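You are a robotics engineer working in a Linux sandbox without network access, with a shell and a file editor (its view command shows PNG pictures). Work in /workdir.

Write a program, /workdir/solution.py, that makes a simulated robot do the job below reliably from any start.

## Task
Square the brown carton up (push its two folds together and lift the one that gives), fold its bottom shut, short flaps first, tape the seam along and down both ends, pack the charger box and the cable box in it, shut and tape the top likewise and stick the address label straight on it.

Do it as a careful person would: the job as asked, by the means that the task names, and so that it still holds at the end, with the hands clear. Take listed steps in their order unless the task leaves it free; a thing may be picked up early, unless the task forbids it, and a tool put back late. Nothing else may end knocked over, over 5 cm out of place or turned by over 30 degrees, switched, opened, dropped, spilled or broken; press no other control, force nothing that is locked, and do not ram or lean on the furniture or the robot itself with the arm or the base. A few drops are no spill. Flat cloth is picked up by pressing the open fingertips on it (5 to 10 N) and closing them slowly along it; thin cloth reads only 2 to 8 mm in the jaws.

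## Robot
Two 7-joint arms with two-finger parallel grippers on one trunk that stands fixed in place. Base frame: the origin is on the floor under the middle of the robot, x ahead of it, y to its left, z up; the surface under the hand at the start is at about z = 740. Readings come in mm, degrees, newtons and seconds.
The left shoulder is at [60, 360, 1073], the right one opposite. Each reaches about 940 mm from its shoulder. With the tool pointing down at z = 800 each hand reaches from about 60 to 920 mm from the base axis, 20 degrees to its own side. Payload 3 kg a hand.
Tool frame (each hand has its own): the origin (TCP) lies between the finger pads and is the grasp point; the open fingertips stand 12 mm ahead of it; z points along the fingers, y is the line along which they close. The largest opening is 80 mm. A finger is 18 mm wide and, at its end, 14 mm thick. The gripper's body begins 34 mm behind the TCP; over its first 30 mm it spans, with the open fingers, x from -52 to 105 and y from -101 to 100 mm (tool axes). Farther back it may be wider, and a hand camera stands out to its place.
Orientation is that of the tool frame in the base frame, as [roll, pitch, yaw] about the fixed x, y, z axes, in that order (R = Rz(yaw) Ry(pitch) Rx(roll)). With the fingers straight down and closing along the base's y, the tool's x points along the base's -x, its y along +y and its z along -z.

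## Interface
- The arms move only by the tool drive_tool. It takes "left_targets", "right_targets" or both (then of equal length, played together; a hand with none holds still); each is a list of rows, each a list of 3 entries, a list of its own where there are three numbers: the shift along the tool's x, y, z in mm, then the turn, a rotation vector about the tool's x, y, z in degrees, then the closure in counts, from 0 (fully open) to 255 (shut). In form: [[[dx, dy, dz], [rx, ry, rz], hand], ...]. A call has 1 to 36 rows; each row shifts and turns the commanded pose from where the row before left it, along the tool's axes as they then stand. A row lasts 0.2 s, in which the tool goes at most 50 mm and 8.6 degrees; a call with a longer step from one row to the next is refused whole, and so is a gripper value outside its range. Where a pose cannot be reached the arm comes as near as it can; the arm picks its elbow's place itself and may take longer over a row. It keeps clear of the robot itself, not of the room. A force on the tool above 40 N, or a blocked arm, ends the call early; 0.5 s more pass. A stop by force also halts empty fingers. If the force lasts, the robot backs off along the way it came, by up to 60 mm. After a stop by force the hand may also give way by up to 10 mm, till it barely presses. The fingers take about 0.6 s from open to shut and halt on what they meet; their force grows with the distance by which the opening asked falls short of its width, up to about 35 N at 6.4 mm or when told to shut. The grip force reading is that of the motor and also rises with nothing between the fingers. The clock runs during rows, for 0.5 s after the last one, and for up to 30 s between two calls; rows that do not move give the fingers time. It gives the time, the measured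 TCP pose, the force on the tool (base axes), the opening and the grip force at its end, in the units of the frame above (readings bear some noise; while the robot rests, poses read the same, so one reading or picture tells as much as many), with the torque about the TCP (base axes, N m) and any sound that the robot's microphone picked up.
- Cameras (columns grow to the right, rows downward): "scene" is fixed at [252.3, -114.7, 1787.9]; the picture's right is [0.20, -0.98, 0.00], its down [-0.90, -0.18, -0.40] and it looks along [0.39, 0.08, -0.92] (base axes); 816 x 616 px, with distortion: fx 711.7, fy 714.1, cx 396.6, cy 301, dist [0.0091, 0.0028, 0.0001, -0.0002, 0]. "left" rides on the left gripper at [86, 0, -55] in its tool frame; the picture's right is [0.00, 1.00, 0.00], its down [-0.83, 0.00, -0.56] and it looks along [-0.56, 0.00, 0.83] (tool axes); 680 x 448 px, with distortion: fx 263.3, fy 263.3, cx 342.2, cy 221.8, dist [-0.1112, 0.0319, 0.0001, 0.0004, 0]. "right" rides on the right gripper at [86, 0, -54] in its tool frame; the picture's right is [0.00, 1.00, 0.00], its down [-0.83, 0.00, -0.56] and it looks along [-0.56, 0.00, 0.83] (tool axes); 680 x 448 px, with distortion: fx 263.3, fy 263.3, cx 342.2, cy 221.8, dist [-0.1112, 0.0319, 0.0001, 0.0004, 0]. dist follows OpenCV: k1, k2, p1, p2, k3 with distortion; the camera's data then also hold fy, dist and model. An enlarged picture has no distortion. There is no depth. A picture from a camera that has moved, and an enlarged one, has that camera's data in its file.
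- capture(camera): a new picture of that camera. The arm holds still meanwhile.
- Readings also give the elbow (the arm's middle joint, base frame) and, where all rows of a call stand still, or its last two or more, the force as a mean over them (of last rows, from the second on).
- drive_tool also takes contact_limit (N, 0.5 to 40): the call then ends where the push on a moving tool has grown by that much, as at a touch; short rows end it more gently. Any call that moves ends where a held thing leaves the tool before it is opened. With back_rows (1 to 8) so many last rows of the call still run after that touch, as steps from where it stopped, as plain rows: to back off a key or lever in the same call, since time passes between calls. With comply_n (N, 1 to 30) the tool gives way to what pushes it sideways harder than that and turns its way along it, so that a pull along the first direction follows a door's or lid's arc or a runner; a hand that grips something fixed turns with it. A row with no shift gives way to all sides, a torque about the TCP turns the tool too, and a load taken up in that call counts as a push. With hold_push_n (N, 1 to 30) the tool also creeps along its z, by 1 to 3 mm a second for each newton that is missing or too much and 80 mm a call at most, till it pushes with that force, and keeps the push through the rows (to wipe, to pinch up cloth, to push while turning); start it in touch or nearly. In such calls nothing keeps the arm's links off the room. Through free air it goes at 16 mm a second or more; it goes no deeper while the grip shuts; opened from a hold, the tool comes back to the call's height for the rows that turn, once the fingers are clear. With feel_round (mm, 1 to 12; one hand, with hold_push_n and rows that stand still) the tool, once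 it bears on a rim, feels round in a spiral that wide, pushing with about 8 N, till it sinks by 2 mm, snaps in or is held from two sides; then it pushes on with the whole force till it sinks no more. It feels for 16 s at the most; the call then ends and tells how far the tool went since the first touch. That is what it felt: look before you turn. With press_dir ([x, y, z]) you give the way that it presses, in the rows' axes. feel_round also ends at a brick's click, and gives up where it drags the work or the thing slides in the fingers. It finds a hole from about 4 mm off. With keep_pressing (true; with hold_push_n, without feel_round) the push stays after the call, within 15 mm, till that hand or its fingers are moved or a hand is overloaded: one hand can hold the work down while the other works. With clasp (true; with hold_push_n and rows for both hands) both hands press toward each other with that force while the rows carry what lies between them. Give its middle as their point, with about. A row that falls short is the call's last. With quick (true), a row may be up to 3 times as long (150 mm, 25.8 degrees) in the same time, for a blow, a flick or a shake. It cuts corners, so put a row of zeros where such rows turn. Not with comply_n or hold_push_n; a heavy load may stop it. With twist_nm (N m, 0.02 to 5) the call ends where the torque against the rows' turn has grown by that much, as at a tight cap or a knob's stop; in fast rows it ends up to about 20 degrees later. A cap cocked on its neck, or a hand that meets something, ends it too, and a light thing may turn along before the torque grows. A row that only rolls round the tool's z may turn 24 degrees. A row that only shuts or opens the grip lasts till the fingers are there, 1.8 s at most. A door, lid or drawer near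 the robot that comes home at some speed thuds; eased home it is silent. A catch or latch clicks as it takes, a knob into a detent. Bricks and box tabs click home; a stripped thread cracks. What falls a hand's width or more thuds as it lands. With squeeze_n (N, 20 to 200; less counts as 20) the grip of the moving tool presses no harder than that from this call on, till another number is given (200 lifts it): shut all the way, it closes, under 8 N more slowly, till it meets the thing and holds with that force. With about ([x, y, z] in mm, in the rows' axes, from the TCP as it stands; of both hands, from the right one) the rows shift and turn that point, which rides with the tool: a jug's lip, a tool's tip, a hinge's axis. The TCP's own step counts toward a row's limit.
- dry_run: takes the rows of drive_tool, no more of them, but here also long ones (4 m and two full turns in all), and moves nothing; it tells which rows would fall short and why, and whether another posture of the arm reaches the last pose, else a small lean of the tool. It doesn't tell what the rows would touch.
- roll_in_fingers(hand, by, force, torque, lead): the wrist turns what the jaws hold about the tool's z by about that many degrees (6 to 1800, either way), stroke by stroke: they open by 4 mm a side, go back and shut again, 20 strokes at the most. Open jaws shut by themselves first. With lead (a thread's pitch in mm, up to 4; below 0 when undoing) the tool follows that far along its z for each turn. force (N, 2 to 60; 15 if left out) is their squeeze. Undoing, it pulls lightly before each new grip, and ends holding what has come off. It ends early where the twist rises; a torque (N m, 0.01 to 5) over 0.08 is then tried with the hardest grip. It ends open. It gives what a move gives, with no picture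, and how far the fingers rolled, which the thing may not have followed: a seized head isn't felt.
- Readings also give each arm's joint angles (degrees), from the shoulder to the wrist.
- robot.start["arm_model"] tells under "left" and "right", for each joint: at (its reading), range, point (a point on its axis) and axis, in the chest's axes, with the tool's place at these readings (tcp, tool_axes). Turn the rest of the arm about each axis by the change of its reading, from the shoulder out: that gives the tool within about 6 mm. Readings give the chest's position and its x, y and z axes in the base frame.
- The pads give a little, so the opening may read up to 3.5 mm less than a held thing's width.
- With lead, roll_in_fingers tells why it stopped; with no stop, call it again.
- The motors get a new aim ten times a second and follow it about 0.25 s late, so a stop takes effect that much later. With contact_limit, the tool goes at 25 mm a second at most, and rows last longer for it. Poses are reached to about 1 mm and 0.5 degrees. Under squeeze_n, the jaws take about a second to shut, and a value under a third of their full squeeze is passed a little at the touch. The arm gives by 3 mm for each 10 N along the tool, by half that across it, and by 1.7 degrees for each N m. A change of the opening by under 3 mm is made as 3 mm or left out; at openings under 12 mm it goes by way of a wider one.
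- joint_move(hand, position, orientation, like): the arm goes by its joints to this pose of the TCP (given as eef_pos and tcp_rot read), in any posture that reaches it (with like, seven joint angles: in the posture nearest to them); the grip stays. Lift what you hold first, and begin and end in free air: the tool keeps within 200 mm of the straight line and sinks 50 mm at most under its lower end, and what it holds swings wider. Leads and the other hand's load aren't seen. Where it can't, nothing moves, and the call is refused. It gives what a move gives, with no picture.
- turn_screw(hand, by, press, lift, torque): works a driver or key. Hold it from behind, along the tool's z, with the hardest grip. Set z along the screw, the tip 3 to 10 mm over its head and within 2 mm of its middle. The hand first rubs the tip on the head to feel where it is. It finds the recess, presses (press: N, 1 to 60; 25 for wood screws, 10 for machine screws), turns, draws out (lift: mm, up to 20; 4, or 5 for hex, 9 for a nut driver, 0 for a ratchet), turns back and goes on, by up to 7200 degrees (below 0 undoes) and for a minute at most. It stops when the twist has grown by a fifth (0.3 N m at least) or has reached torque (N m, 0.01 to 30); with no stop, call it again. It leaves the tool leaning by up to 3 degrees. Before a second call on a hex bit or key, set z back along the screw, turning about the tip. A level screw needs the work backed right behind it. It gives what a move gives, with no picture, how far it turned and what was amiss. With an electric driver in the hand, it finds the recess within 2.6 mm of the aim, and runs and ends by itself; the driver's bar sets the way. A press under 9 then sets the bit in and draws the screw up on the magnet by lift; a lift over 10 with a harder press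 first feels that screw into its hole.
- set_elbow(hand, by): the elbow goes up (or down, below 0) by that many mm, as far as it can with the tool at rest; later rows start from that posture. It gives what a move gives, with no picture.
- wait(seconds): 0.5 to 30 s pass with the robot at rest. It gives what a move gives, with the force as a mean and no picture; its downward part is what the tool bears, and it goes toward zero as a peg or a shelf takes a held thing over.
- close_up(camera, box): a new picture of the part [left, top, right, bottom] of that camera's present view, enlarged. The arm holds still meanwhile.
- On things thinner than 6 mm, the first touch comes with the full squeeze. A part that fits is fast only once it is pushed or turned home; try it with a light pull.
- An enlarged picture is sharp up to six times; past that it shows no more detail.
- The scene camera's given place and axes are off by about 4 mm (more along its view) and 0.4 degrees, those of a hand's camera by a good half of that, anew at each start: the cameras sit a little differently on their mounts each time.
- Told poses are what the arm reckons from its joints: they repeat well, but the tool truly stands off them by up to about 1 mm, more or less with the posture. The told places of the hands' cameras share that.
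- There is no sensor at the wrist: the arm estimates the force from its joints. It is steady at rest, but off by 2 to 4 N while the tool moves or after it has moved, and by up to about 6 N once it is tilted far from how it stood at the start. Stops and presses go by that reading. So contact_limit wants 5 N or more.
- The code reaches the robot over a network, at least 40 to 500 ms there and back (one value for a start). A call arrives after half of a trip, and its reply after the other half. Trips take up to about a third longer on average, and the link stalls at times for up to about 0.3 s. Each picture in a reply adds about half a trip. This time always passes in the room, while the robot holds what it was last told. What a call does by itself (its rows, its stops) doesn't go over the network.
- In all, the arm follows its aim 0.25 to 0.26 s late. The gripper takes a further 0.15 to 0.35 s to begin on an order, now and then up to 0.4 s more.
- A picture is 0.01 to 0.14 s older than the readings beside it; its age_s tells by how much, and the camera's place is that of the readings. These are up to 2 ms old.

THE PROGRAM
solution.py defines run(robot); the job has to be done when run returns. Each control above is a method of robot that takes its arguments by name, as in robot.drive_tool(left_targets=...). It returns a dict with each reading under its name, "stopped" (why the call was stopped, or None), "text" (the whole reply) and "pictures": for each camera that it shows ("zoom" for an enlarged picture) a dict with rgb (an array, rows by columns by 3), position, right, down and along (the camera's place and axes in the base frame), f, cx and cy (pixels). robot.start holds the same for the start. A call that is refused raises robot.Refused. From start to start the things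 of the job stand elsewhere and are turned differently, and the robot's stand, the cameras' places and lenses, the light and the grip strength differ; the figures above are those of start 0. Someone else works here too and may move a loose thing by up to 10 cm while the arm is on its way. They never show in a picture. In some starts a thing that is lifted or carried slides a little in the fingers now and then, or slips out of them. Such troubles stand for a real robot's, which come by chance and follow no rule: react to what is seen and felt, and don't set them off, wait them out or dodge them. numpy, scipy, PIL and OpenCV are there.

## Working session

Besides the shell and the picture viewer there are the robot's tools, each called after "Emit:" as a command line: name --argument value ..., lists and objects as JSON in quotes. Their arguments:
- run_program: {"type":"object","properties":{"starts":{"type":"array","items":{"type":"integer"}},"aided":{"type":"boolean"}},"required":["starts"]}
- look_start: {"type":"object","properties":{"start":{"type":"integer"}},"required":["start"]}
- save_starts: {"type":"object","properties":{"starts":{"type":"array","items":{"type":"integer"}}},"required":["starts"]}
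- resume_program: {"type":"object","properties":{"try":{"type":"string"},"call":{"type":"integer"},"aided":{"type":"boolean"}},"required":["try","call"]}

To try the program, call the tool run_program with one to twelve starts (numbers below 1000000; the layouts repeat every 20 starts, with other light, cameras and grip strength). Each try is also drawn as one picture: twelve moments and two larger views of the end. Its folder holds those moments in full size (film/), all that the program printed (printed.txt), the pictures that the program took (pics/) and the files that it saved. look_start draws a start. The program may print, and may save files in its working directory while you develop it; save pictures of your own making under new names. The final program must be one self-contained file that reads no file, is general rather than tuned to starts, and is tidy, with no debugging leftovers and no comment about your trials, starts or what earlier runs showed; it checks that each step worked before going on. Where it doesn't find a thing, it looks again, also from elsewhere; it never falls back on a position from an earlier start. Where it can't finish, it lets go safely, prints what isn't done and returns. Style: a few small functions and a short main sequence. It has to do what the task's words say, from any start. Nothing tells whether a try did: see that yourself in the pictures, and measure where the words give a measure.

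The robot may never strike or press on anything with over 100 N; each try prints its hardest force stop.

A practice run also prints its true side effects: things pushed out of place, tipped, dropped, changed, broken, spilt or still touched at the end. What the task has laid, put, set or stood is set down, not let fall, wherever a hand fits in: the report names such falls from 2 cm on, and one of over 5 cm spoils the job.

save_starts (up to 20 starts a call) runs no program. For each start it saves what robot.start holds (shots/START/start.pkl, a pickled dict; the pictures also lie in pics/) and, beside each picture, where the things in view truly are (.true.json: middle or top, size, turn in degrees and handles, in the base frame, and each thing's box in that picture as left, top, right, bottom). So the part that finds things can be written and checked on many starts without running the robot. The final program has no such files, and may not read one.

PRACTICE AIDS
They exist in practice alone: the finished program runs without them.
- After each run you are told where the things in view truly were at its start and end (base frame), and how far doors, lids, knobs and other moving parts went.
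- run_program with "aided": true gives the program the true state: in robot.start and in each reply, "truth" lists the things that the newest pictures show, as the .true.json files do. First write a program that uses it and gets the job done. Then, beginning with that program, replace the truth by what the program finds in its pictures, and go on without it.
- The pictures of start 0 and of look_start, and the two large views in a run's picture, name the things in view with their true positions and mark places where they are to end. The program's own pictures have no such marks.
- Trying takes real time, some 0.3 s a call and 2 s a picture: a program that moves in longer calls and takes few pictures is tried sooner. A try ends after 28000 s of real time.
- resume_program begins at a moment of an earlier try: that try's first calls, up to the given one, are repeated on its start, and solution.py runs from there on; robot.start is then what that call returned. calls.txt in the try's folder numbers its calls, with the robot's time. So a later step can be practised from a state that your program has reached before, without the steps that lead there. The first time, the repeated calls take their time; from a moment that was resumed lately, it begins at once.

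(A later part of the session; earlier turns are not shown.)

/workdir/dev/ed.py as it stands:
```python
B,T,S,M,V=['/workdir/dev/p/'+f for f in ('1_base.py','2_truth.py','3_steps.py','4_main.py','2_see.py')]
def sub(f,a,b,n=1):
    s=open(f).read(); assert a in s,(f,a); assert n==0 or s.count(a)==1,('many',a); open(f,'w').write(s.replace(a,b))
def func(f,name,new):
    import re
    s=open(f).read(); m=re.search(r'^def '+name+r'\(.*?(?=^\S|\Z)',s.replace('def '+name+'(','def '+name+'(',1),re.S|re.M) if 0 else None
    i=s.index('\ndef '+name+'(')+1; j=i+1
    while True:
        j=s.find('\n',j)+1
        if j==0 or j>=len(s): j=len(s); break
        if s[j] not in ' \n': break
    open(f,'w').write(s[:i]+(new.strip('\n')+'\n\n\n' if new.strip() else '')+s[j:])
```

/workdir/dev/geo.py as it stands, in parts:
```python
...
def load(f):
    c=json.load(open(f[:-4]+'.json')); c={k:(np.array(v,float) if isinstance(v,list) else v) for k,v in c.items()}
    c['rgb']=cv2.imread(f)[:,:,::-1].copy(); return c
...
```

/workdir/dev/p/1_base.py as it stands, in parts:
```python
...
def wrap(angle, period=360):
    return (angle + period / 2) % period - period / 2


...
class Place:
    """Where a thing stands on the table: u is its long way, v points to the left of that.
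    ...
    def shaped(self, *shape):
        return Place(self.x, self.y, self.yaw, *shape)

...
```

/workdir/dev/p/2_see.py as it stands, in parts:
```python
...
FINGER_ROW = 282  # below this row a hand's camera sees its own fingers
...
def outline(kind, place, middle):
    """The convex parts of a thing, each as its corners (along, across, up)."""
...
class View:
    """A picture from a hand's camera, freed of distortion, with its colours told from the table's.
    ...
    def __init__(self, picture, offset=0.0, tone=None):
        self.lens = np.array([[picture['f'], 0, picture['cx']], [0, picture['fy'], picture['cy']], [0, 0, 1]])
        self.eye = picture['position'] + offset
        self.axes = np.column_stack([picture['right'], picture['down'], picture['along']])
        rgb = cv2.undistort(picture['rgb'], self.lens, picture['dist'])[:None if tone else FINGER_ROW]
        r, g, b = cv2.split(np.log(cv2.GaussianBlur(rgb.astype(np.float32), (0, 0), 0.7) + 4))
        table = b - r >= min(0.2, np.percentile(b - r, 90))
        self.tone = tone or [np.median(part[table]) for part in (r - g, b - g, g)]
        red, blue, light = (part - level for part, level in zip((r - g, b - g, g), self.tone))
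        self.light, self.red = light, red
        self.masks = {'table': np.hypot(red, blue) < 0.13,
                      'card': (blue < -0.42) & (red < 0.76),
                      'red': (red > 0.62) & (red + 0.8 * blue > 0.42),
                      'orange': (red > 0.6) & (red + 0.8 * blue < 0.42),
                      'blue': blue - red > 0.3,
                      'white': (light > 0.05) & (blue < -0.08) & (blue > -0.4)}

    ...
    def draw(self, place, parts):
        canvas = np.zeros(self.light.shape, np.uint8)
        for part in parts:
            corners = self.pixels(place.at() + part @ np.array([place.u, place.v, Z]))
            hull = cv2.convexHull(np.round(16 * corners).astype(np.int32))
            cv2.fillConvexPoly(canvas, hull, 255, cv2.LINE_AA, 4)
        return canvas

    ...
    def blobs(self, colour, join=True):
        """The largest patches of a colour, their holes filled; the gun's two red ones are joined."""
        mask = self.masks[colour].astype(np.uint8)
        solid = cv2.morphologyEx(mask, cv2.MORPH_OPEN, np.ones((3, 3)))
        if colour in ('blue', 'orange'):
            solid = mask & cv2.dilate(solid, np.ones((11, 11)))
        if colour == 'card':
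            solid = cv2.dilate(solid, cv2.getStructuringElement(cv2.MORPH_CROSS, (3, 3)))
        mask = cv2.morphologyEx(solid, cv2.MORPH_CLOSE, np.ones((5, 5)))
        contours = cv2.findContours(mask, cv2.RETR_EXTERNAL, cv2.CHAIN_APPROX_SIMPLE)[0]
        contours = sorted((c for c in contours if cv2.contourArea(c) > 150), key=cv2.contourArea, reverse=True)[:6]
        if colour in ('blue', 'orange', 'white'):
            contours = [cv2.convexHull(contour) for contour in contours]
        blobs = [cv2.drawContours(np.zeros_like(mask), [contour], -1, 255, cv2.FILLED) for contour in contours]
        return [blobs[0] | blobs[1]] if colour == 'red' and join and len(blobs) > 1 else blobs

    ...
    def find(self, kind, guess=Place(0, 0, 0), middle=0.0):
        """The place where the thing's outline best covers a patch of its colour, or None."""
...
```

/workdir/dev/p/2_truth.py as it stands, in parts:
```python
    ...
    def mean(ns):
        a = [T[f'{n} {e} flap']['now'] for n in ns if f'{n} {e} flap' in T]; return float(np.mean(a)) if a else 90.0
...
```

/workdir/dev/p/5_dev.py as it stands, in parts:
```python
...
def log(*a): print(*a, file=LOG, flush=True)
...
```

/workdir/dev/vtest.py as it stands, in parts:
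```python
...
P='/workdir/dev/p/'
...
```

```bash
cd /workdir/dev; time python mock.py q 0 11 2>&1 | tail -30 | cut -c1-200; cat t9.py t11.py t13.py t19.py | head -90
```

```text
The carton is packed, taped and labelled.
layout 0 time 777
  stand_bottom_up 802 right m7 802 [ 371. -132. 1070.] [  3. -50.  32. 167.  80.  42.  19.] tab175 feed296 board438
  stand_bottom_up 695 right m-1 695 [ 430. -201.  908.] [  91.  -89. -101.  142.  149.  -16. -101.] tab45 feed301 board343
  shut_and_tape 1150 right m-1 1150 [ 425. -218. 1038.] [ -83.   79.   80.  144. -150.  -26. -134.] tab149 feed262 board341
  shut_and_tape 1009 right m-1 1009 [ 496. -346.  966.] [ -83.   79.   80.  144. -150.  -26. -134.] tab90 feed482 board250
  stick_label 1186 left m-1 1186 [675. 168. 857.] [-105.  -54.  127.  108.  148.    5. -185.] tab46 feed38 board999
  flip_gun 1068 right m12 1068 [ 412. -394.  849.] [100.  31. -87. 162.  81.  29. -62.] tab68 feed395 board341
  flip_gun 1071 right m11 1071 [ 387. -394.  879.] [106.  53. -98. 163.  71.  57. -53.] tab105 feed395 board398
The carton is packed, taped and labelled.
layout 11 time 778
  stand_bottom_up 802 right m7 802 [ 371. -132. 1070.] [  3. -50.  32. 167.  80.  42.  19.] tab175 feed332 board438
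  stand_bottom_up 695 right m-1 695 [ 430. -201.  908.] [  91.  -89. -101.  142.  149.  -16. -101.] tab45 feed364 board343
  shut_and_tape 1150 right m-1 1150 [ 425. -218. 1038.] [ -83.   79.   80.  144. -150.  -26. -134.] tab149 feed265 board341
  shut_and_tape 1009 right m-1 1009 [ 496. -346.  966.] [ -83.   79.   80.  144. -150.  -26. -134.] tab90 feed487 board250
  stick_label 1185 left m9 1185 [638. 191. 867.] [ -97.  -49.  116.  128.  140.   39. -200.] tab76 feed68 board999
  stick_label 1186 left m6 1186 [638. 191. 837.] [-100.  -52.  120.  127.  144.   40. -203.] tab46 feed38 board999
  stick_label 1187 left m9 1187 [660. 181. 837.] [-102.  -54.  121.  122.  143.   39. -200.] tab46 feed38 board999
  stick_label 1188 left m9 1188 [653. 184. 849.] [-101.  -52.  119.  124.  142.   39. -200.] tab58 feed50 board999
  flip_gun 1068 right m12 1068 [ 412. -394.  849.] [100.  31. -87. 162.  81.  29. -62.] tab68 feed378 board341
  flip_gun 1071 right m11 1071 [ 387. -394.  879.] [106.  53. -98. 163.  71.  57. -53.] tab105 feed477 board398
from vtest import *
out=open('t9.txt','w')
for f in sorted(glob.glob('/workdir/runs/055*/look_*.pkl')):
    d=pickle.load(open(f,'rb'))
    if 'kind' not in d: continue
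    v=View(d['pic'],d['offset']); t=time.time(); p=v.find(d['kind'],Place(0,0,d['yaw'],*d['shape']),d['middle']); t=time.time()-t; o=d['found']
    same=(p is None and o is None) or (p and o and np.hypot(p.x-o[0],p.y-o[1])<1.5 and abs(wrap(p.yaw-o[2],360 if d['kind'] in('gun','flat') else 180))<1 and (d['kind'] not in ('gun','charger','cable') or not p.tipped()))
    print('ok ' if same else 'DIFF',f[14:],d['kind'],o and np.round(o,1),p and np.round([p.x,p.y,wrap(p.yaw),*p.shape],1),f'{t:.1f}s',file=out,flush=True)
from vtest import *
for f in sorted(glob.glob('/workdir/runs/05[56]*/look_*.pkl')):
    d=pickle.load(open(f,'rb'))
    if d.get('kind')!='gun': continue
    v=View(d['pic'],d['offset']); p=v.find('gun',Place(0,0,d['yaw'])); t=[t for t in d['truth'] or [] if isinstance(t,dict) and t.get('name')=='red tape gun']
    if p or t: print(f[14:-4],p and np.round([p.x,p.y,wrap(p.yaw),*p.shape],1),p and round(v.match('gun',p),2),t and (t[0]['centre'][:2],t[0]['yaw']))
from vtest import *
for f in sorted(glob.glob('/workdir/runs/055*/look_00[23].pkl')):
    d=pickle.load(open(f,'rb')); v=View(d['pic'],d['offset'])
    print(f[18:],*[k+':'+(','.join(f'{a:.0f}' for a in (p.x,p.y,wrap(p.yaw),*p.shape)) if (p:=v.find(k)) else '-') for k in ('flat','gun','label','charger','cable')])
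for f in sorted(glob.glob('/workdir/runs/055*/look_*.pkl')):
    d=pickle.load(open(f,'rb'))
    if d.get('kind')=='label':
        p=View(d['pic'],d['offset']).find('label',Place(0,0,d['yaw']),d['middle'])
        if p: print(f[18:],np.round([p.x,p.y,p.yaw]))
from vtest import *
for f in sorted(glob.glob('/workdir/runs/0[56]*/look_*.pkl')):
    if int(f.split('/')[3][:3])<53: continue
    d=pickle.load(open(f,'rb'))
    if d.get('kind')!='label': continue
    v=View(d['pic'],d.get('offset',0)); p=d['found']
    if not p:
        if '206/look_370' not in f: continue
        p=(496,-103,-3)
    m=v.draw(Place(*p),outline('label',Place(*p),d['middle']))>200
    m=cv2.erode(m.astype('u1'),np.ones((5,5)))>0
    rgb=cv2.undistort(d['pic']['rgb'],v.lens,d['pic']['dist'])[:FINGER_ROW]
    r,g,b=cv2.split(np.log(cv2.GaussianBlur(rgb.astype(np.float32),(0,0),.7)+4)); t=b-r>=min(.2,np.percentile(b-r,90)); bl=b-g-np.median((b-g)[t])
    print(f[14:-4],'top' if d['middle'] else 'fdr','light',np.percentile(v.light[m],[25,50,90]).round(2),'blue',np.percentile(bl[m],[5,50,95]).round(2),'tableG',int(np.exp(np.median(g[t]))))
real	0m7.005s
user	0m6.911s
sys	0m0.120s
```

```bash
cd /workdir/dev; nproc; cat vtest.py | head -20; cat > t20.py <<'E'
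from vtest import *
from multiprocessing import Pool
def one(f):
    d=pickle.load(open(f,'rb'))
    if 'kind' not in d or d['kind'] not in sys.argv[2].split(','): return None
    v=View(d['pic'],d['offset']); t=time.time(); p=v.find(d['kind'],Place(0,0,d['yaw'],*d['shape']),d['middle']); t=time.time()-t; o=d['found']
    same=(p is None and o is None) or (p and o and np.hypot(p.x-o[0],p.y-o[1])<1.5 and abs(wrap(p.yaw-o[2],360 if d['kind'] in('gun','flat') else 180))<1 and (d['kind'] not in ('gun','charger','cable') or tuple(p.shape)==tuple(o[3:])))
    return bool(same),f"{f[14:]} {d['kind']} {o and np.round(o,1)} {p and np.round([p.x,p.y,wrap(p.yaw),*p.shape],1)} {t:.1f}s"
with Pool(4) as P: r=[x for x in P.map(one,sorted(glob.glob(f'/workdir/runs/{sys.argv[1]}*/look_*.pkl'))) if x]
print(len(r),'looks'); [print('DIFF',s) for ok,s in r if not ok]
E
time OMP_NUM_THREADS=1 python t20.py 060 charger,cable,label
```

```text
2
import sys,glob,json,time,pickle; sys.path.insert(0,'/workdir/dev')
import numpy as np,cv2,itertools
from geo import load
P='/workdir/dev/p/'
G={'itertools':itertools}; exec(compile(''.join(open(P+f).read() for f in ('1_base.py','2_see.py','3_steps.py')),'sol','exec'),G); globals().update({k:v for k,v in G.items() if k[0]!='_'})
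def truth(n):
    T={}
    for f in glob.glob(f'/workdir/shots/{n}/pics/*.true.json'):
        for v in json.load(open(f)).values():
            if isinstance(v,list): T.update({t['name']:t for t in v if isinstance(t,dict)})
    o={}
    for k,nm,d in (('charger','charger box',90),('cable','cable box',90),('label','address label',90),('gun','red tape gun',0)):
        if nm in T: o[k]=Place(*T[nm]['centre'][:2],T[nm]['yaw']+d)
    if 'brown carton' in T: t=T['brown carton']; p=np.array(t['centre'])+70*heading(t['yaw']); o['flat']=Place(p[0],p[1],t['yaw'])
    return o
def overlay(pic,v,items):
    im=cv2.undistort(pic['rgb'],v.lens,pic['dist'])[:FINGER_ROW,:,::-1].copy()
    for p,kind,mid in items:
        d=v.draw(p,outline(kind,p,mid)); cv2.drawContours(im,cv2.findContours((d>128).astype('u1'),cv2.RETR_LIST,cv2.CHAIN_APPROX_NONE)[0],-1,(0,255,0),1)
    return im
145 looks
DIFF 060_start200/look_370.pkl label [744.9 168.9   1.1] [744.8 167.3   1.4] 1.3s
DIFF 060_start205/look_354.pkl label [856.5 233.5  21.2] [855.5 235.2  20.7] 0.4s
DIFF 060_start206/look_022.pkl cable None [ 400.8  247.6 -106.3  270. ] 1.6s
DIFF 060_start206/look_370.pkl label None [ 497.3 -107.1   -2.8] 0.7s
DIFF 060_start206/look_388.pkl label [ 485.  -136.3   -3.2] [ 485.4 -135.2   -1.9] 0.9s
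DIFF 060_start207/look_339.pkl label [805.   47.2  -3.4] [804.9  45.4  -2.7] 0.5s
DIFF 060_start209/look_038.pkl charger None [595.   90.9  38.1 270. ] 2.0s
DIFF 060_start209/look_040.pkl charger None [594.7  89.5  39.5 270. ] 2.4s
DIFF 060_start209/look_042.pkl charger None [590.   92.9  30.4 270. ] 1.2s
DIFF 060_start209/look_044.pkl charger [604.8  82.8 -45.5  90. ] [592.7  91.6  41.2 270. ] 1.2s
DIFF 060_start209/look_046.pkl charger None [595.   90.3  35.8 270. ] 1.2s
DIFF 060_start209/look_048.pkl charger [599.   80.5 121.6  90. ] [594.8  90.7  33.2 270. ] 1.3s
DIFF 060_start209/look_050.pkl charger None [594.5  90.3  35.9 270. ] 1.3s
DIFF 060_start209/look_052.pkl charger None [594.1  88.5  32.1 270. ] 1.2s
DIFF 060_start209/look_059.pkl charger None [594.8  91.1  38.  270. ] 1.2s
DIFF 060_start209/look_061.pkl charger None [595.   89.5  40.5 270. ] 1.2s
DIFF 060_start209/look_063.pkl charger None [590.5  92.5  30.1 270. ] 1.3s
DIFF 060_start209/look_065.pkl charger [605.4  82.9 -45.5  90. ] [593.6  91.3  41.3 270. ] 1.0s
DIFF 060_start209/look_067.pkl charger None [595.1  90.5  36.  270. ] 0.9s
DIFF 060_start209/look_069.pkl charger [599.4  81.  121.7  90. ] [595.2  91.   33.1 270. ] 1.0s
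DIFF 060_start209/look_071.pkl charger None [ 594.7   90.2 -144.1  270. ] 1.0s
DIFF 060_start209/look_073.pkl charger None [594.5  88.7  33.4 270. ] 0.9s
DIFF 060_start209/look_080.pkl charger None [595.2  90.9  38.5 270. ] 0.8s
DIFF 060_start209/look_082.pkl charger None [594.8  89.6  38.9 270. ] 0.9s
DIFF 060_start209/look_084.pkl charger None [590.1  92.8  29.9 270. ] 1.0s
DIFF 060_start209/look_086.pkl charger [605.   83.2 134.7  90. ] [593.5  91.6  41.2 270. ] 0.9s
DIFF 060_start209/look_088.pkl charger None [ 595.2   90.5 -144.5  270. ] 1.1s
DIFF 060_start209/look_090.pkl charger [599.2  80.6 121.   90. ] [595.   91.   33.1 270. ] 0.9s
DIFF 060_start209/look_092.pkl charger None [595.1  90.3  35.8 270. ] 1.1s
DIFF 060_start209/look_094.pkl charger None [593.7  88.6  33.4 270. ] 0.9s
DIFF 060_start209/look_101.pkl charger None [595.6  90.8  37.9 270. ] 0.9s
DIFF 060_start209/look_103.pkl charger None [595.1  89.6  40.1 270. ] 0.9s
DIFF 060_start209/look_105.pkl charger None [590.2  92.9  27.6 270. ] 0.9s
DIFF 060_start209/look_107.pkl charger [605.2  82.5 -45.1  90. ] [593.5  91.1  41.4 270. ] 1.1s
DIFF 060_start209/look_109.pkl charger None [595.6  90.5  35.7 270. ] 1.0s
DIFF 060_start209/look_111.pkl charger [599.   81.2 121.4  90. ] [594.9  90.5  33.1 270. ] 1.0s
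DIFF 060_start209/look_113.pkl charger None [ 594.8   90.2 -144.7  270. ] 1.0s
DIFF 060_start209/look_115.pkl charger None [594.6  88.4  32.3 270. ] 0.9s
real	1m7.789s
user	1m47.141s
sys	0m0.783s
```

```bash
cd /workdir/dev; grep -n "^@\|HITCH\|^==" ../runs/060_start206/log.txt | sed -n 1,30p | cut -c1-160; cat looks.py | head -20; python looks.py 060_start206:22 060_start206:24 2>&1 | tail -3
```

```text
1:== 0 finding the things @0
4:== 1 moving one box out of the way @4
6:@6 t11 l cable 649,148,14,0 iou 0.94
22:@20 t33 l cable NONE
24:@22 t36 l cable NONE
26:@24 t39 l cable 423,253,-177,90 iou 0.77
28:@26 t42 l cable 425,247,-179,0 iou 0.86
30:== 2 moving the other box out of the way @27
32:@29 t48 l charger 701,-45,-9,0 iou 0.98
48:@43 t70 l charger 553,245,179,0 iou 0.92
50:== 3 setting up the cameras @44
52:@46 t75 r flat 445,-165,154 iou 0.97
60:@53 t94 r flat 467,-110,-119 iou 0.97
68:@60 t111 r flat 467,-111,-104 iou 0.97
71:@63 t118 l flat 470,-110,-104 iou 0.97
73:@65 t122 l flat 467,-108,-104 iou 0.97
77:@68 t128 r flat 470,-108,-104 iou 0.97
79:@70 t132 r flat 467,-110,-104 iou 0.97
81:== 4 squaring the carton @70
83:@72 t135 r flat 467,-108,-104 iou 0.97
93:@83 t173 r tube 488,-38,-105,88 iou 0.94
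94:== 5 standing it bottom up @83
96:@85 t177 r tube 488,-38,-105,88 iou 0.94
107:@96 t206 l open 472,-36,75,5,3 iou 0.96
108:== 6 opening the long bottom flaps @96
114:@102 t225 l open 471,-36,73,-41,3 iou 0.96
115:== 7 folding the short bottom flaps @102
117:@104 t228 l open 472,-36,73,-41,3 iou 0.96
124:@111 t249 l open 473,-35,73,-41,100 iou 0.96
125:== 8 turning it for the tape @111
from vtest import *
ims=[]
for f in sys.argv[1:]:
    r,n=f.split(':'); d=pickle.load(open(glob.glob(f'/workdir/runs/{r}*/look_{int(n):03d}.pkl')[0],'rb')); v=View(d['pic'],d['offset']); p=v.find(d['kind'],Place(0,0,d.get('yaw',7),*d['shape']),d['middle'])
    im=overlay(d['pic'],v,[(p,d['kind'],d['middle'])] if p else []).copy(); cv2.putText(im,f,(3,14),0,.5,(0,255,255)); ims.append(im)
    print(f,d['kind'],p and np.round([p.x,p.y,wrap(p.yaw),*p.shape]))
k=min(2,len(ims)); ims+=[0*ims[0]]*(-len(ims)%k)
cv2.imwrite('/workdir/pics/m.png',np.vstack([np.hstack(ims[i:i+k]) for i in range(0,len(ims),k)]))
060_start206:22 cable [ 401.  248. -106.  270.]
060_start206:24 cable [ 423.  253. -177.   90.]
```

View /workdir/pics/m.png

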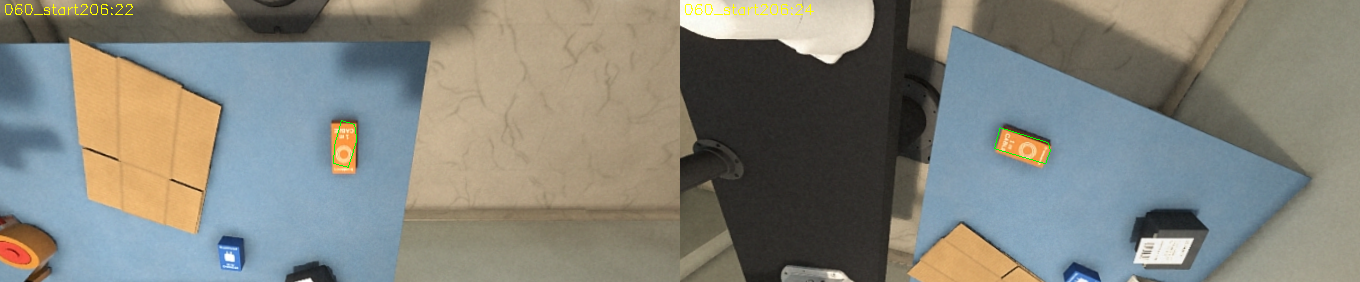

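```bash
cd /workdir/dev; cat > t21.py <<'E'
from vtest import *
def cols(d):
    pic=d['pic']; v=View(pic,d.get('offset',0)); rgb=cv2.undistort(pic['rgb'],v.lens,pic['dist'])[:FINGER_ROW]
    r,g,b=cv2.split(np.log(cv2.GaussianBlur(rgb.astype(np.float32),(0,0),.7)+4)); return v,rgb,r-g-v.tone[0],b-g-v.tone[1]
for run in sorted(glob.glob('/workdir/runs/060*'))+sorted(glob.glob('/workdir/runs/05[57]*')):
    acc={}
    for f in sorted(glob.glob(run+'/look_*.pkl')):
        d=pickle.load(open(f,'rb')); k=d.get('kind')
        if k not in('cable','flat','open') or not d['found']: continue
        v,rgb,red,blue=cols(d); p=Place(*d['found'])
        if k=='cable': p=p.shaped(0)
        m=cv2.erode((v.draw(p,outline(k,p,d['middle']))>200).astype('u1'),np.ones((3,3)))>0
        acc.setdefault(k,[]).append((np.percentile(red[m],[30,60,90] if k=='cable' else [50,90,99]),np.median(blue[m]),np.median(rgb[m][:,0]),np.median(rgb[m][:,1])))
    print(run[14:],*[f"{k} {(np.min if k=='cable' else np.max)([a[0] for a in l],0).round(2)} b{np.mean([a[1] for a in l]):.2f} R{np.max([a[2] for a in l]):.0f}" for k,l in sorted(acc.items())])
E
python t21.py
```

```text
060_start200 cable [0.7 0.9 0.9] b-1.04 R206 flat [0.5 0.5 0.5] b-0.57 R154 open [0.5 0.7 1. ] b-0.53 R142
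060_start201 cable [0.7 0.9 0.9] b-0.99 R178 flat [0.5 0.5 0.5] b-0.57 R163 open [0.5 0.7 1. ] b-0.54 R130
060_start202 cable [0.8 0.9 0.9] b-0.99 R151 flat [0.5 0.5 0.5] b-0.57 R156 open [0.5 0.5 0.6] b-0.52 R74
060_start203 cable [0.7 0.9 0.9] b-1.07 R200 flat [0.5 0.5 0.5] b-0.57 R142 open [0.5 0.5 0.6] b-0.51 R71
060_start204 cable [0.7 0.8 0.9] b-1.04 R215 flat [0.5 0.5 0.5] b-0.56 R201 open [0.5 0.6 0.9] b-0.54 R156
060_start205 cable [0.8 0.9 1. ] b-1.25 R159 flat [0.5 0.5 0.5] b-0.57 R158 open [0.5 0.7 1. ] b-0.55 R104
060_start206 cable [0.5 0.6 0.7] b-0.75 R239 flat [0.4 0.5 0.5] b-0.54 R216 open [0.4 0.6 1.2] b-0.51 R198
060_start207 cable [0.7 0.8 0.9] b-1.19 R236 flat [0.5 0.5 0.5] b-0.56 R191 open [0.5 0.6 0.9] b-0.53 R178
060_start208 cable [0.7 0.8 0.9] b-1.04 R239 flat [0.5 0.5 0.5] b-0.56 R203 open [0.5 0.7 0.9] b-0.53 R164
060_start209 cable [0.7 0.9 0.9] b-1.14 R182
055_start100 cable [0.7 0.9 0.9] b-1.03 R198 flat [0.5 0.5 0.5] b-0.57 R159 open [0.5 0.5 0.5] b-0.54 R141
055_start101
055_start102 cable [0.7 0.9 0.9] b-1.03 R176 flat [0.5 0.5 0.5] b-0.57 R149 open [0.5 0.7 1. ] b-0.54 R135
055_start104 cable [0.7 0.9 0.9] b-1.09 R193 flat [0.5 0.5 0.5] b-0.56 R198 open [0.5 0.6 0.9] b-0.54 R139
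055_start105 cable [0.7 0.9 0.9] b-1.00 R176
055_start106 cable [0.7 0.9 0.9] b-1.00 R215 flat [0.5 0.5 0.5] b-0.57 R148
057_start107 cable [0.7 0.9 0.9] b-0.96 R182
057_start108 cable [0.7 0.9 0.9] b-1.05 R218 flat [0.5 0.5 0.5] b-0.56 R174 open [0.5 0.7 0.9] b-0.54 R153
057_start109 cable [0.7 0.8 0.9] b-0.96 R210 flat [0.5 0.5 0.5] b-0.56 R198 open [0.5 0.5 0.5] b-0.53 R163
057_start110 cable [0.7 0.8 0.9] b-0.87 R177 flat [0.5 0.5 0.5] b-0.57 R198 open [0.5 0.5 0.5] b-0.51 R139
057_start111 cable [0.7 0.8 0.8] b-0.89 R202
057_start112 cable [0.8 0.9 0.9] b-1.27 R159 flat [0.5 0.5 0.5] b-0.57 R156 open [0.5 0.7 1. ] b-0.56 R114
```

```bash
cd /workdir/dev; cat > t22.py <<'E'
from vtest import *
import matplotlib; matplotlib.use('Agg'); import matplotlib.pyplot as plt
fig,ax=plt.subplots(1,2,figsize=(12,5))
for run in sorted(glob.glob('/workdir/runs/060*'))+sorted(glob.glob('/workdir/runs/05[57]*')):
    for f in sorted(glob.glob(run+'/look_*.pkl')):
        d=pickle.load(open(f,'rb')); k=d.get('kind')
        if k not in('cable','flat','shut') or not d['found']: continue
        pic=d['pic']; v=View(pic,d.get('offset',0)); rgb=cv2.undistort(pic['rgb'],v.lens,pic['dist'])[:FINGER_ROW]
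        r,g,b=cv2.split(np.log(cv2.GaussianBlur(rgb.astype(np.float32),(0,0),.7)+4)); red,blue=r-g-v.tone[0],b-g-v.tone[1]
        p=Place(*d['found'])
        if k=='cable': p=p.shaped(0)
        m=cv2.erode((v.draw(p,outline(k,p,d['middle']))>200).astype('u1'),np.ones((3,3)))>0
        if k=='cable': m&=red>np.percentile(red[m],50)
        else: m&=red<np.percentile(red[m],60)
        c={'cable':'r','flat':'g','shut':'b'}[k]
        ax[0].plot(np.median(np.exp(r[m])-4),np.median(red[m]),c+'.'); ax[1].plot(np.median(blue[m]),np.median(red[m]),c+'.')
plt.savefig('/workdir/pics/m.png',dpi=70)
E
python t22.py
```

```text
Traceback (most recent call last):
  File "/workdir/dev/t22.py", line 2, in <module>
    import matplotlib; matplotlib.use('Agg'); import matplotlib.pyplot as plt
    ^^^^^^^^^^^^^^^^^
ModuleNotFoundError: No module named 'matplotlib'
```

View /workdir/pics/m.png

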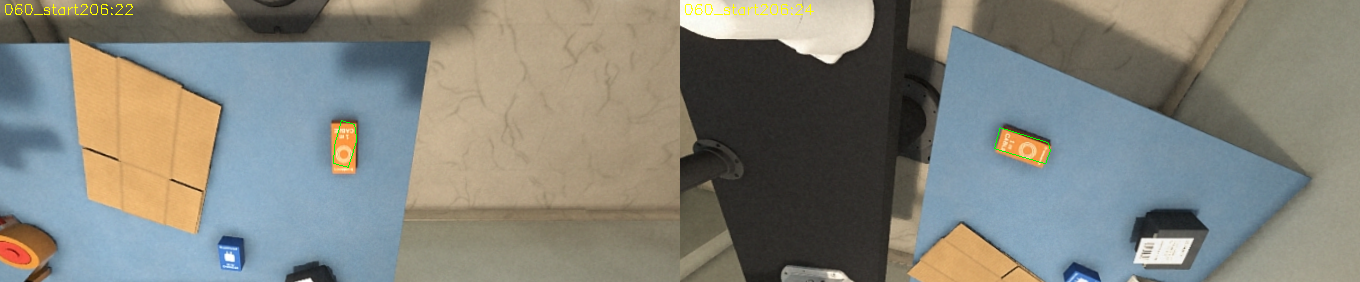

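```bash
cd /workdir/dev; cat > t22.py <<'E'
from vtest import *
A=[]
for run in sorted(glob.glob('/workdir/runs/060*'))+sorted(glob.glob('/workdir/runs/05[57]*')):
    for f in sorted(glob.glob(run+'/look_*.pkl')):
        d=pickle.load(open(f,'rb')); k=d.get('kind')
        if k not in('cable','flat','shut'): continue
        if not d['found']:
            if '206/look_02' in f: d['found']=(425,247,-179,0)
            else: continue
        pic=d['pic']; v=View(pic,d.get('offset',0)); rgb=cv2.undistort(pic['rgb'],v.lens,pic['dist'])[:FINGER_ROW]
        r,g,b=cv2.split(np.log(cv2.GaussianBlur(rgb.astype(np.float32),(0,0),.7)+4)); red,blue=r-g-v.tone[0],b-g-v.tone[1]
        p=Place(*d['found'])
        if k=='cable': p=p.shaped(0)
        m=cv2.erode((v.draw(p,outline(k,p,d['middle']))>200).astype('u1'),np.ones((3,3)))>0
        if k=='cable': m&=red>np.percentile(red[m],50)
        else: m&=red<np.percentile(red[m],60)
        A.append((k=='cable',np.median(np.exp(r[m])-4),np.median(red[m]),np.median(blue[m]),np.exp(v.tone[2])))
A=np.array(A)
for c in (1,0):
  for lo in range(60,256,15):
    a=A[(A[:,0]==c)&(A[:,1]>=lo)&(A[:,1]<lo+15)]
    if len(a): print('cable' if c else 'card',lo,len(a),'red',a[:,2].min().round(2),a[:,2].max().round(2),'blue',a[:,3].min().round(2),a[:,3].max().round(2),'tab',a[:,4].min().round(),a[:,4].max().round())
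E
python t22.py
```

```text
cable 120 1 red 0.97 0.97 blue -1.6 -1.6 tab 71.0 71.0
cable 135 4 red 0.9 0.96 blue -1.58 -1.08 tab 85.0 110.0
cable 150 9 red 0.87 0.94 blue -1.72 -1.05 tab 81.0 116.0
cable 165 11 red 0.85 0.93 blue -1.54 -1.0 tab 94.0 161.0
cable 180 9 red 0.85 0.93 blue -1.5 -0.97 tab 99.0 174.0
cable 195 14 red 0.76 0.92 blue -1.54 -0.87 tab 108.0 151.0
cable 210 4 red 0.89 0.92 blue -1.54 -1.2 tab 111.0 138.0
cable 225 3 red 0.66 0.87 blue -1.18 -0.78 tab 137.0 153.0
cable 240 1 red 0.66 0.66 blue -0.82 -0.82 tab 167.0 167.0
card 90 8 red 0.45 0.49 blue -0.59 -0.52 tab 77.0 116.0
card 105 14 red 0.45 0.49 blue -0.59 -0.54 tab 76.0 117.0
card 120 29 red 0.38 0.49 blue -0.59 -0.39 tab 82.0 126.0
card 135 39 red 0.38 0.48 blue -0.58 -0.38 tab 89.0 147.0
card 150 43 red 0.43 0.48 blue -0.58 -0.52 tab 104.0 183.0
card 165 28 red 0.43 0.48 blue -0.57 -0.53 tab 117.0 159.0
card 180 20 red 0.43 0.47 blue -0.57 -0.52 tab 131.0 160.0
card 195 9 red 0.44 0.46 blue -0.56 -0.54 tab 142.0 159.0
card 210 6 red 0.43 0.44 blue -0.54 -0.53 tab 151.0 168.0
card 225 3 red 0.33 0.34 blue -0.36 -0.35 tab 154.0 157.0
card 240 1 red 0.33 0.33 blue -0.35 -0.35 tab 166.0 166.0
```

```bash
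cd /workdir/dev; sed -i 's/^        A.append((k==/        if np.median(np.exp(r[m])-4)>215 or (k!="cable" and np.median(blue[m])>-.45): print(f[14:],k,np.median(rgb[m],0),np.median(red[m]).round(2),np.median(blue[m]).round(2),np.exp(v.tone[2]).round())\n&/' t22.py; python t22.py | grep pkl
```

```text
060_start206/look_022.pkl cable [249. 152.  69.] 0.66 -0.82 167.0
060_start206/look_024.pkl cable [239. 149.  70.] 0.66 -0.78 153.0
060_start206/look_053.pkl flat [220. 175. 116.] 0.44 -0.54 168.0
060_start206/look_060.pkl flat [219. 174. 116.] 0.44 -0.54 167.0
060_start206/look_065.pkl flat [217. 169. 109.] 0.44 -0.54 151.0
060_start206/look_379.pkl shut [229. 184. 126.] 0.33 -0.35 156.0
060_start206/look_408.pkl shut [227. 183. 125.] 0.34 -0.36 154.0
060_start206/look_438.pkl shut [244. 196. 134.] 0.33 -0.35 166.0
060_start206/look_467.pkl shut [230. 185. 127.] 0.33 -0.35 157.0
060_start207/look_006.pkl cable [236. 123.  42.] 0.87 -1.16 137.0
060_start207/look_020.pkl cable [217. 108.  25.] 0.92 -1.54 138.0
060_start208/look_006.pkl cable [231. 117.  38.] 0.86 -1.18 141.0
060_start208/look_233.pkl cable [218. 105.  30.] 0.9 -1.39 134.0
055_start102/look_481.pkl shut [139. 132. 106.] 0.38 -0.38 127.0
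055_start102/look_502.pkl shut [134. 128. 103.] 0.38 -0.39 123.0
055_start106/look_006.pkl cable [219. 106.  33.] 0.89 -1.2 111.0
```

```bash
cd /workdir/dev; python looks.py 060_start206:379 060_start206:438 055_start102:481 060_start206:370; grep -n "^@" ../runs/060_start206/log.txt | tail -22 | head -12
```

```text
060_start206:379 shut [ 493. -129.   -4.]
060_start206:438 shut [ 492. -128.   -4.]
055_start102:481 shut [ 492. -114.    4.]
060_start206:370 label [ 497. -107.   -3.]
460:@427 t948 l label 501,-113,-2 iou 0.89
462:@429 t952 l label NONE
470:@438 t972 l shut 492,-128,-4 iou 0.93
475:@443 t985 l label NONE
477:@445 t988 l label NONE
479:@447 t991 l label 484,-137,-3 iou 0.92
481:@449 t996 l label NONE
483:@451 t1000 l label 506,-127,-2 iou 0.91
485:@453 t1004 l label NONE
487:@455 t1008 l label NONE
489:@457 t1011 l label 501,-112,-2 iou 0.89
491:@459 t1015 l label NONE
```

View /workdir/pics/m.png

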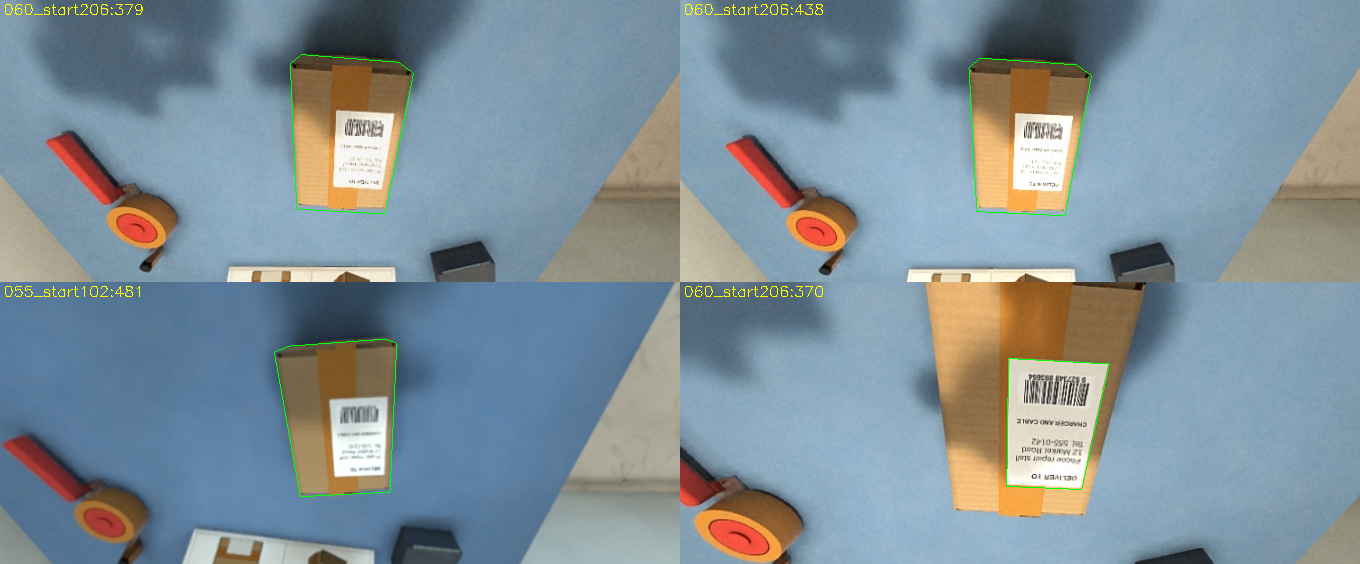

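```bash
cd /workdir/dev; python - <<'E'
from ed import *
sub(V,"""        self.light, self.red = light, red
""","""        self.light, self.red = light, red
        clipped = rgb[..., 0] > 220
""")
sub(V,"'orange': (red > 0.6) & (red + 0.8 * blue < 0.42),","'orange': ((red > 0.6) | clipped & (blue < -0.64)) & (red + 0.8 * blue < 0.42),")
E
python looks.py 060_start206:20 060_start206:22 060_start206:24 060_start206:26;  OMP_NUM_THREADS=1 python t20.py 060 cable
```

```text
060_start206:20 cable [ 426.  246. -180.    0.]
060_start206:22 cable None
060_start206:24 cable [ 424.  252. -178.   90.]
060_start206:26 cable [ 425.  246. -179.    0.]
32 looks
DIFF 060_start206/look_020.pkl cable None [ 426.1  246.  -179.8    0. ] 2.5s
DIFF 060_start206/look_024.pkl cable [422.9 253.3 182.7  90. ] [ 424.3  252.4 -177.5   90. ] 2.3s
```

View /workdir/pics/m.png

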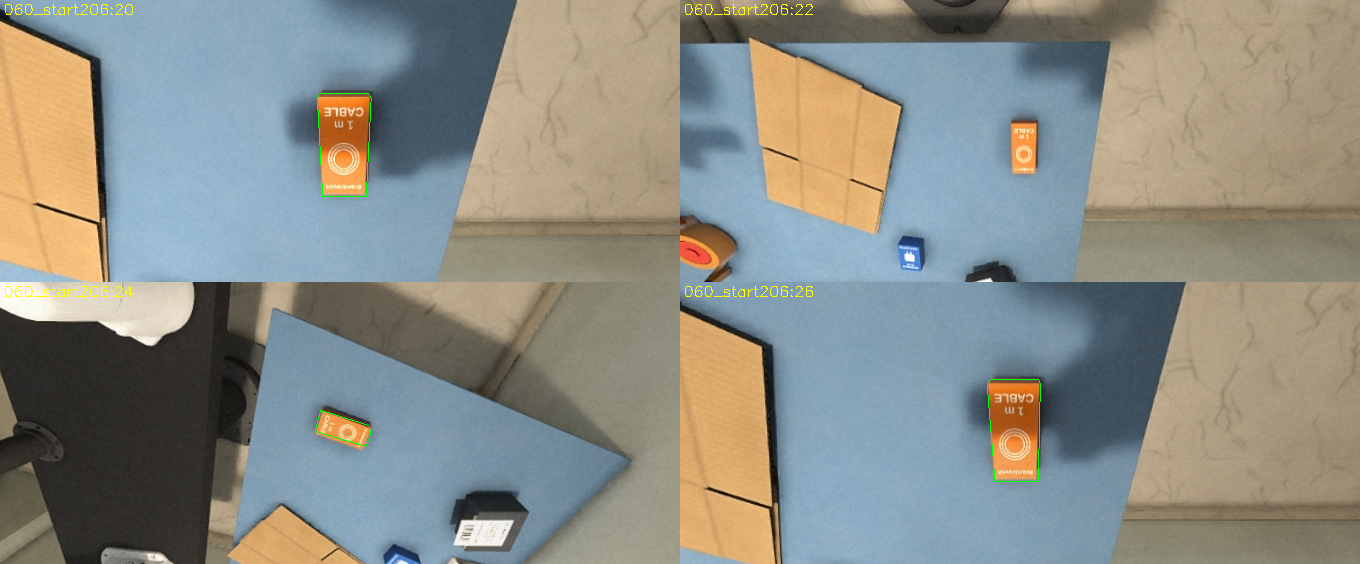

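```bash
cd /workdir/dev; cat > t23.py <<'E'
from vtest import *
ims=[]
for f,box in (('060_start206/look_022',(310,105,380,190)),('060_start206/look_024',(305,110,375,195))):
    d=pickle.load(open(f'/workdir/runs/{f}.pkl','rb')); pic=d['pic']; v=View(pic,d['offset']); rgb=cv2.undistort(pic['rgb'],v.lens,pic['dist'])[:FINGER_ROW]
    x0,y0,x1,y1=box; c=lambda a:cv2.resize(a[y0:y1,x0:x1],None,fx=3,fy=3,interpolation=0)
    g=lambda m:np.dstack([m.astype('u1')*255]*3)
    ims+=[c(rgb[...,::-1]),c(g(v.masks['orange'])),c(g(v.red>.5))]
cv2.imwrite('/workdir/pics/m.png',np.hstack(ims))
E
python t23.py
```

```text
(no output)
```

View /workdir/pics/m.png

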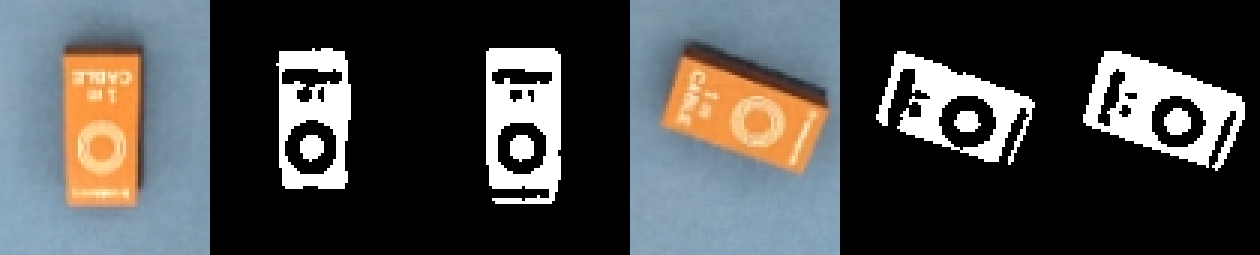

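```bash
cd /workdir/dev; python - <<'E'
from ed import *
sub(V,"""        if colour in ('blue', 'orange'):
            solid = mask & cv2.dilate(solid, np.ones((11, 11)))
""","""        if colour in ('blue', 'orange'):  # takes in the thin, pale rims round the print
            solid = (mask if colour == 'blue' else self.red > 0.5) & cv2.dilate(solid, np.ones((11, 11)))
""")
E
python looks.py 060_start206:20 060_start206:22 060_start206:24 060_start206:26;  OMP_NUM_THREADS=1 python t20.py 060 cable;  OMP_NUM_THREADS=1 python t20.py 05[57] cable
cat > t24.py <<'E'
from vtest import *
from multiprocessing import Pool
def one(f):
    d=pickle.load(open(f,'rb')); v=View(d['pic'],d['offset'])
    return ' '.join([f[14:-4],*[k+':'+(','.join(f'{a:.0f}' for a in (p.x,p.y,wrap(p.yaw),*p.shape)) if (p:=v.find(k)) else '-') for k in sys.argv[2].split(',')]])
with Pool(2) as P: print('\n'.join(P.map(one,sorted(glob.glob(f'/workdir/runs/{sys.argv[1]}*/look_00[23].pkl')))))
E
OMP_NUM_THREADS=1 python t24.py 060 label,charger,cable
```

```text
060_start206:20 cable [ 425.  246. -180.    0.]
060_start206:22 cable [ 423.  248. -179.    0.]
060_start206:24 cable [ 425.  248. -180.    0.]
060_start206:26 cable [ 425.  246. -180.    0.]
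32 looks
DIFF 060_start206/look_020.pkl cable None [ 425.1  245.9 -179.5    0. ] 2.2s
DIFF 060_start206/look_022.pkl cable None [ 422.9  247.5 -179.4    0. ] 2.0s
DIFF 060_start206/look_024.pkl cable [422.9 253.3 182.7  90. ] [ 425.3  248.  -179.6    0. ] 0.9s
45 looks
DIFF 055_start100/look_019.pkl cable [618.4 157.3  36.6] [618.2 157.3  36.5   0. ] 3.5s
DIFF 055_start102/look_006.pkl cable [649.1  59.7  57. ] [648.9  59.6  56.8   0. ] 1.0s
DIFF 055_start102/look_297.pkl cable [421.6 262.4 180.1] [ 421.1  262.3 -179.8    0. ] 3.0s
DIFF 055_start104/look_006.pkl cable [569.9 122.7 141. ] [569.8 122.7 140.6   0. ] 2.8s
DIFF 055_start104/look_238.pkl cable [424.4 262.9 179.8] [424.2 263.  179.9   0. ] 3.5s
DIFF 055_start105/look_009.pkl cable [604.5 234.7   8.8] [604.3 234.8   8.6   0. ] 2.2s
DIFF 055_start105/look_079.pkl cable [475.1 257.6 175.5] [474.8 257.5 175.4   0. ] 2.6s
DIFF 055_start105/look_081.pkl cable [475.8 257.8 175.3] [475.7 257.9 175.5   0. ] 2.7s
DIFF 055_start105/look_158.pkl cable [420.1 261.9 179.9] [420.  261.9 179.7   0. ] 3.0s
DIFF 055_start106/look_006.pkl cable [650.1 148.8  14. ] [649.9 148.8  14.1   0. ] 2.7s
DIFF 057_start107/look_048.pkl cable None [ 939.2 -417.6  112.3    0. ] 2.8s
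060_start200/look_002 label:744,170,1 charger:567,281,88,0 cable:618,158,36,0
060_start200/look_003 label:745,166,0 charger:- cable:621,154,37,0
060_start201/look_002 label:- charger:651,103,49,0 cable:710,242,-34,0
060_start201/look_003 label:- charger:650,98,51,0 cable:933,-264,-87,0
060_start202/look_002 label:776,79,-7 charger:692,-114,-67,0 cable:649,63,56,0
060_start202/look_003 label:775,76,-7 charger:694,-118,-68,0 cable:651,61,56,0
060_start203/look_002 label:794,61,-14 charger:614,22,-43,0 cable:-
060_start203/look_003 label:794,58,-13 charger:617,19,-42,0 cable:-
060_start204/look_002 label:810,75,17 charger:738,-101,-41,0 cable:575,122,-39,0
060_start204/look_003 label:807,77,18 charger:736,-101,-42,0 cable:-
060_start205/look_002 label:- charger:714,146,67,0 cable:603,235,9,0
060_start205/look_003 label:- charger:716,148,67,0 cable:-
060_start206/look_002 label:795,146,20 charger:700,-44,-10,0 cable:646,148,14,0
060_start206/look_003 label:797,144,20 charger:702,-46,-10,0 cable:647,146,13,0
060_start207/look_002 label:800,48,-4 charger:541,-65,-46,0 cable:653,87,29,0
060_start207/look_003 label:804,50,-3 charger:545,-59,-47,0 cable:656,91,29,0
060_start208/look_002 label:805,155,0 charger:672,31,75,0 cable:581,168,4,0
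060_start208/look_003 label:803,156,0 charger:674,34,74,0 cable:-
060_start209/look_002 label:745,78,-2 charger:601,121,43,0 cable:490,235,-12,0
060_start209/look_003 label:750,79,-2 charger:605,121,44,0 cable:921,-302,-88,0
```

```bash
cd /workdir/dev; cat t7.py; ls ../runs/060_start20[135]/look_00*; python t7.py 060_start201:2 060_start203:2 060_start205:2 060_start201:3
```

```text
from vtest import *
ims=[]
for f in sys.argv[1:]:
    r,n=f.split(':'); d=pickle.load(open(glob.glob(f'/workdir/runs/{r}*/look_{int(n):03d}.pkl')[0],'rb')); v=View(d['pic'],d['offset'])
    im=overlay(d['pic'],v,[])
    for c,col in (('orange',(0,255,0)),('red',(255,255,0)),('blue',(255,0,255))): cv2.drawContours(im,cv2.findContours(v.masks[c].astype('u1'),cv2.RETR_LIST,cv2.CHAIN_APPROX_NONE)[0],-1,col,1)
    cv2.putText(im,f,(3,14),0,.5,(0,255,255)); ims.append(im)
ims+=[0*ims[0]]*(len(ims)%2)
cv2.imwrite('/workdir/pics/m.png',np.vstack([np.hstack(ims[i:i+2]) for i in range(0,len(ims),2)]))
../runs/060_start201/look_002.pkl
../runs/060_start201/look_003.pkl
../runs/060_start201/look_005.pkl
../runs/060_start201/look_006.pkl
../runs/060_start201/look_009.pkl
../runs/060_start203/look_002.pkl
../runs/060_start203/look_003.pkl
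../runs/060_start203/look_005.pkl
../runs/060_start203/look_006.pkl
../runs/060_start203/look_008.pkl
../runs/060_start203/look_009.pkl
../runs/060_start205/look_002.pkl
../runs/060_start205/look_003.pkl
../runs/060_start205/look_006.pkl
../runs/060_start205/look_008.pkl
```

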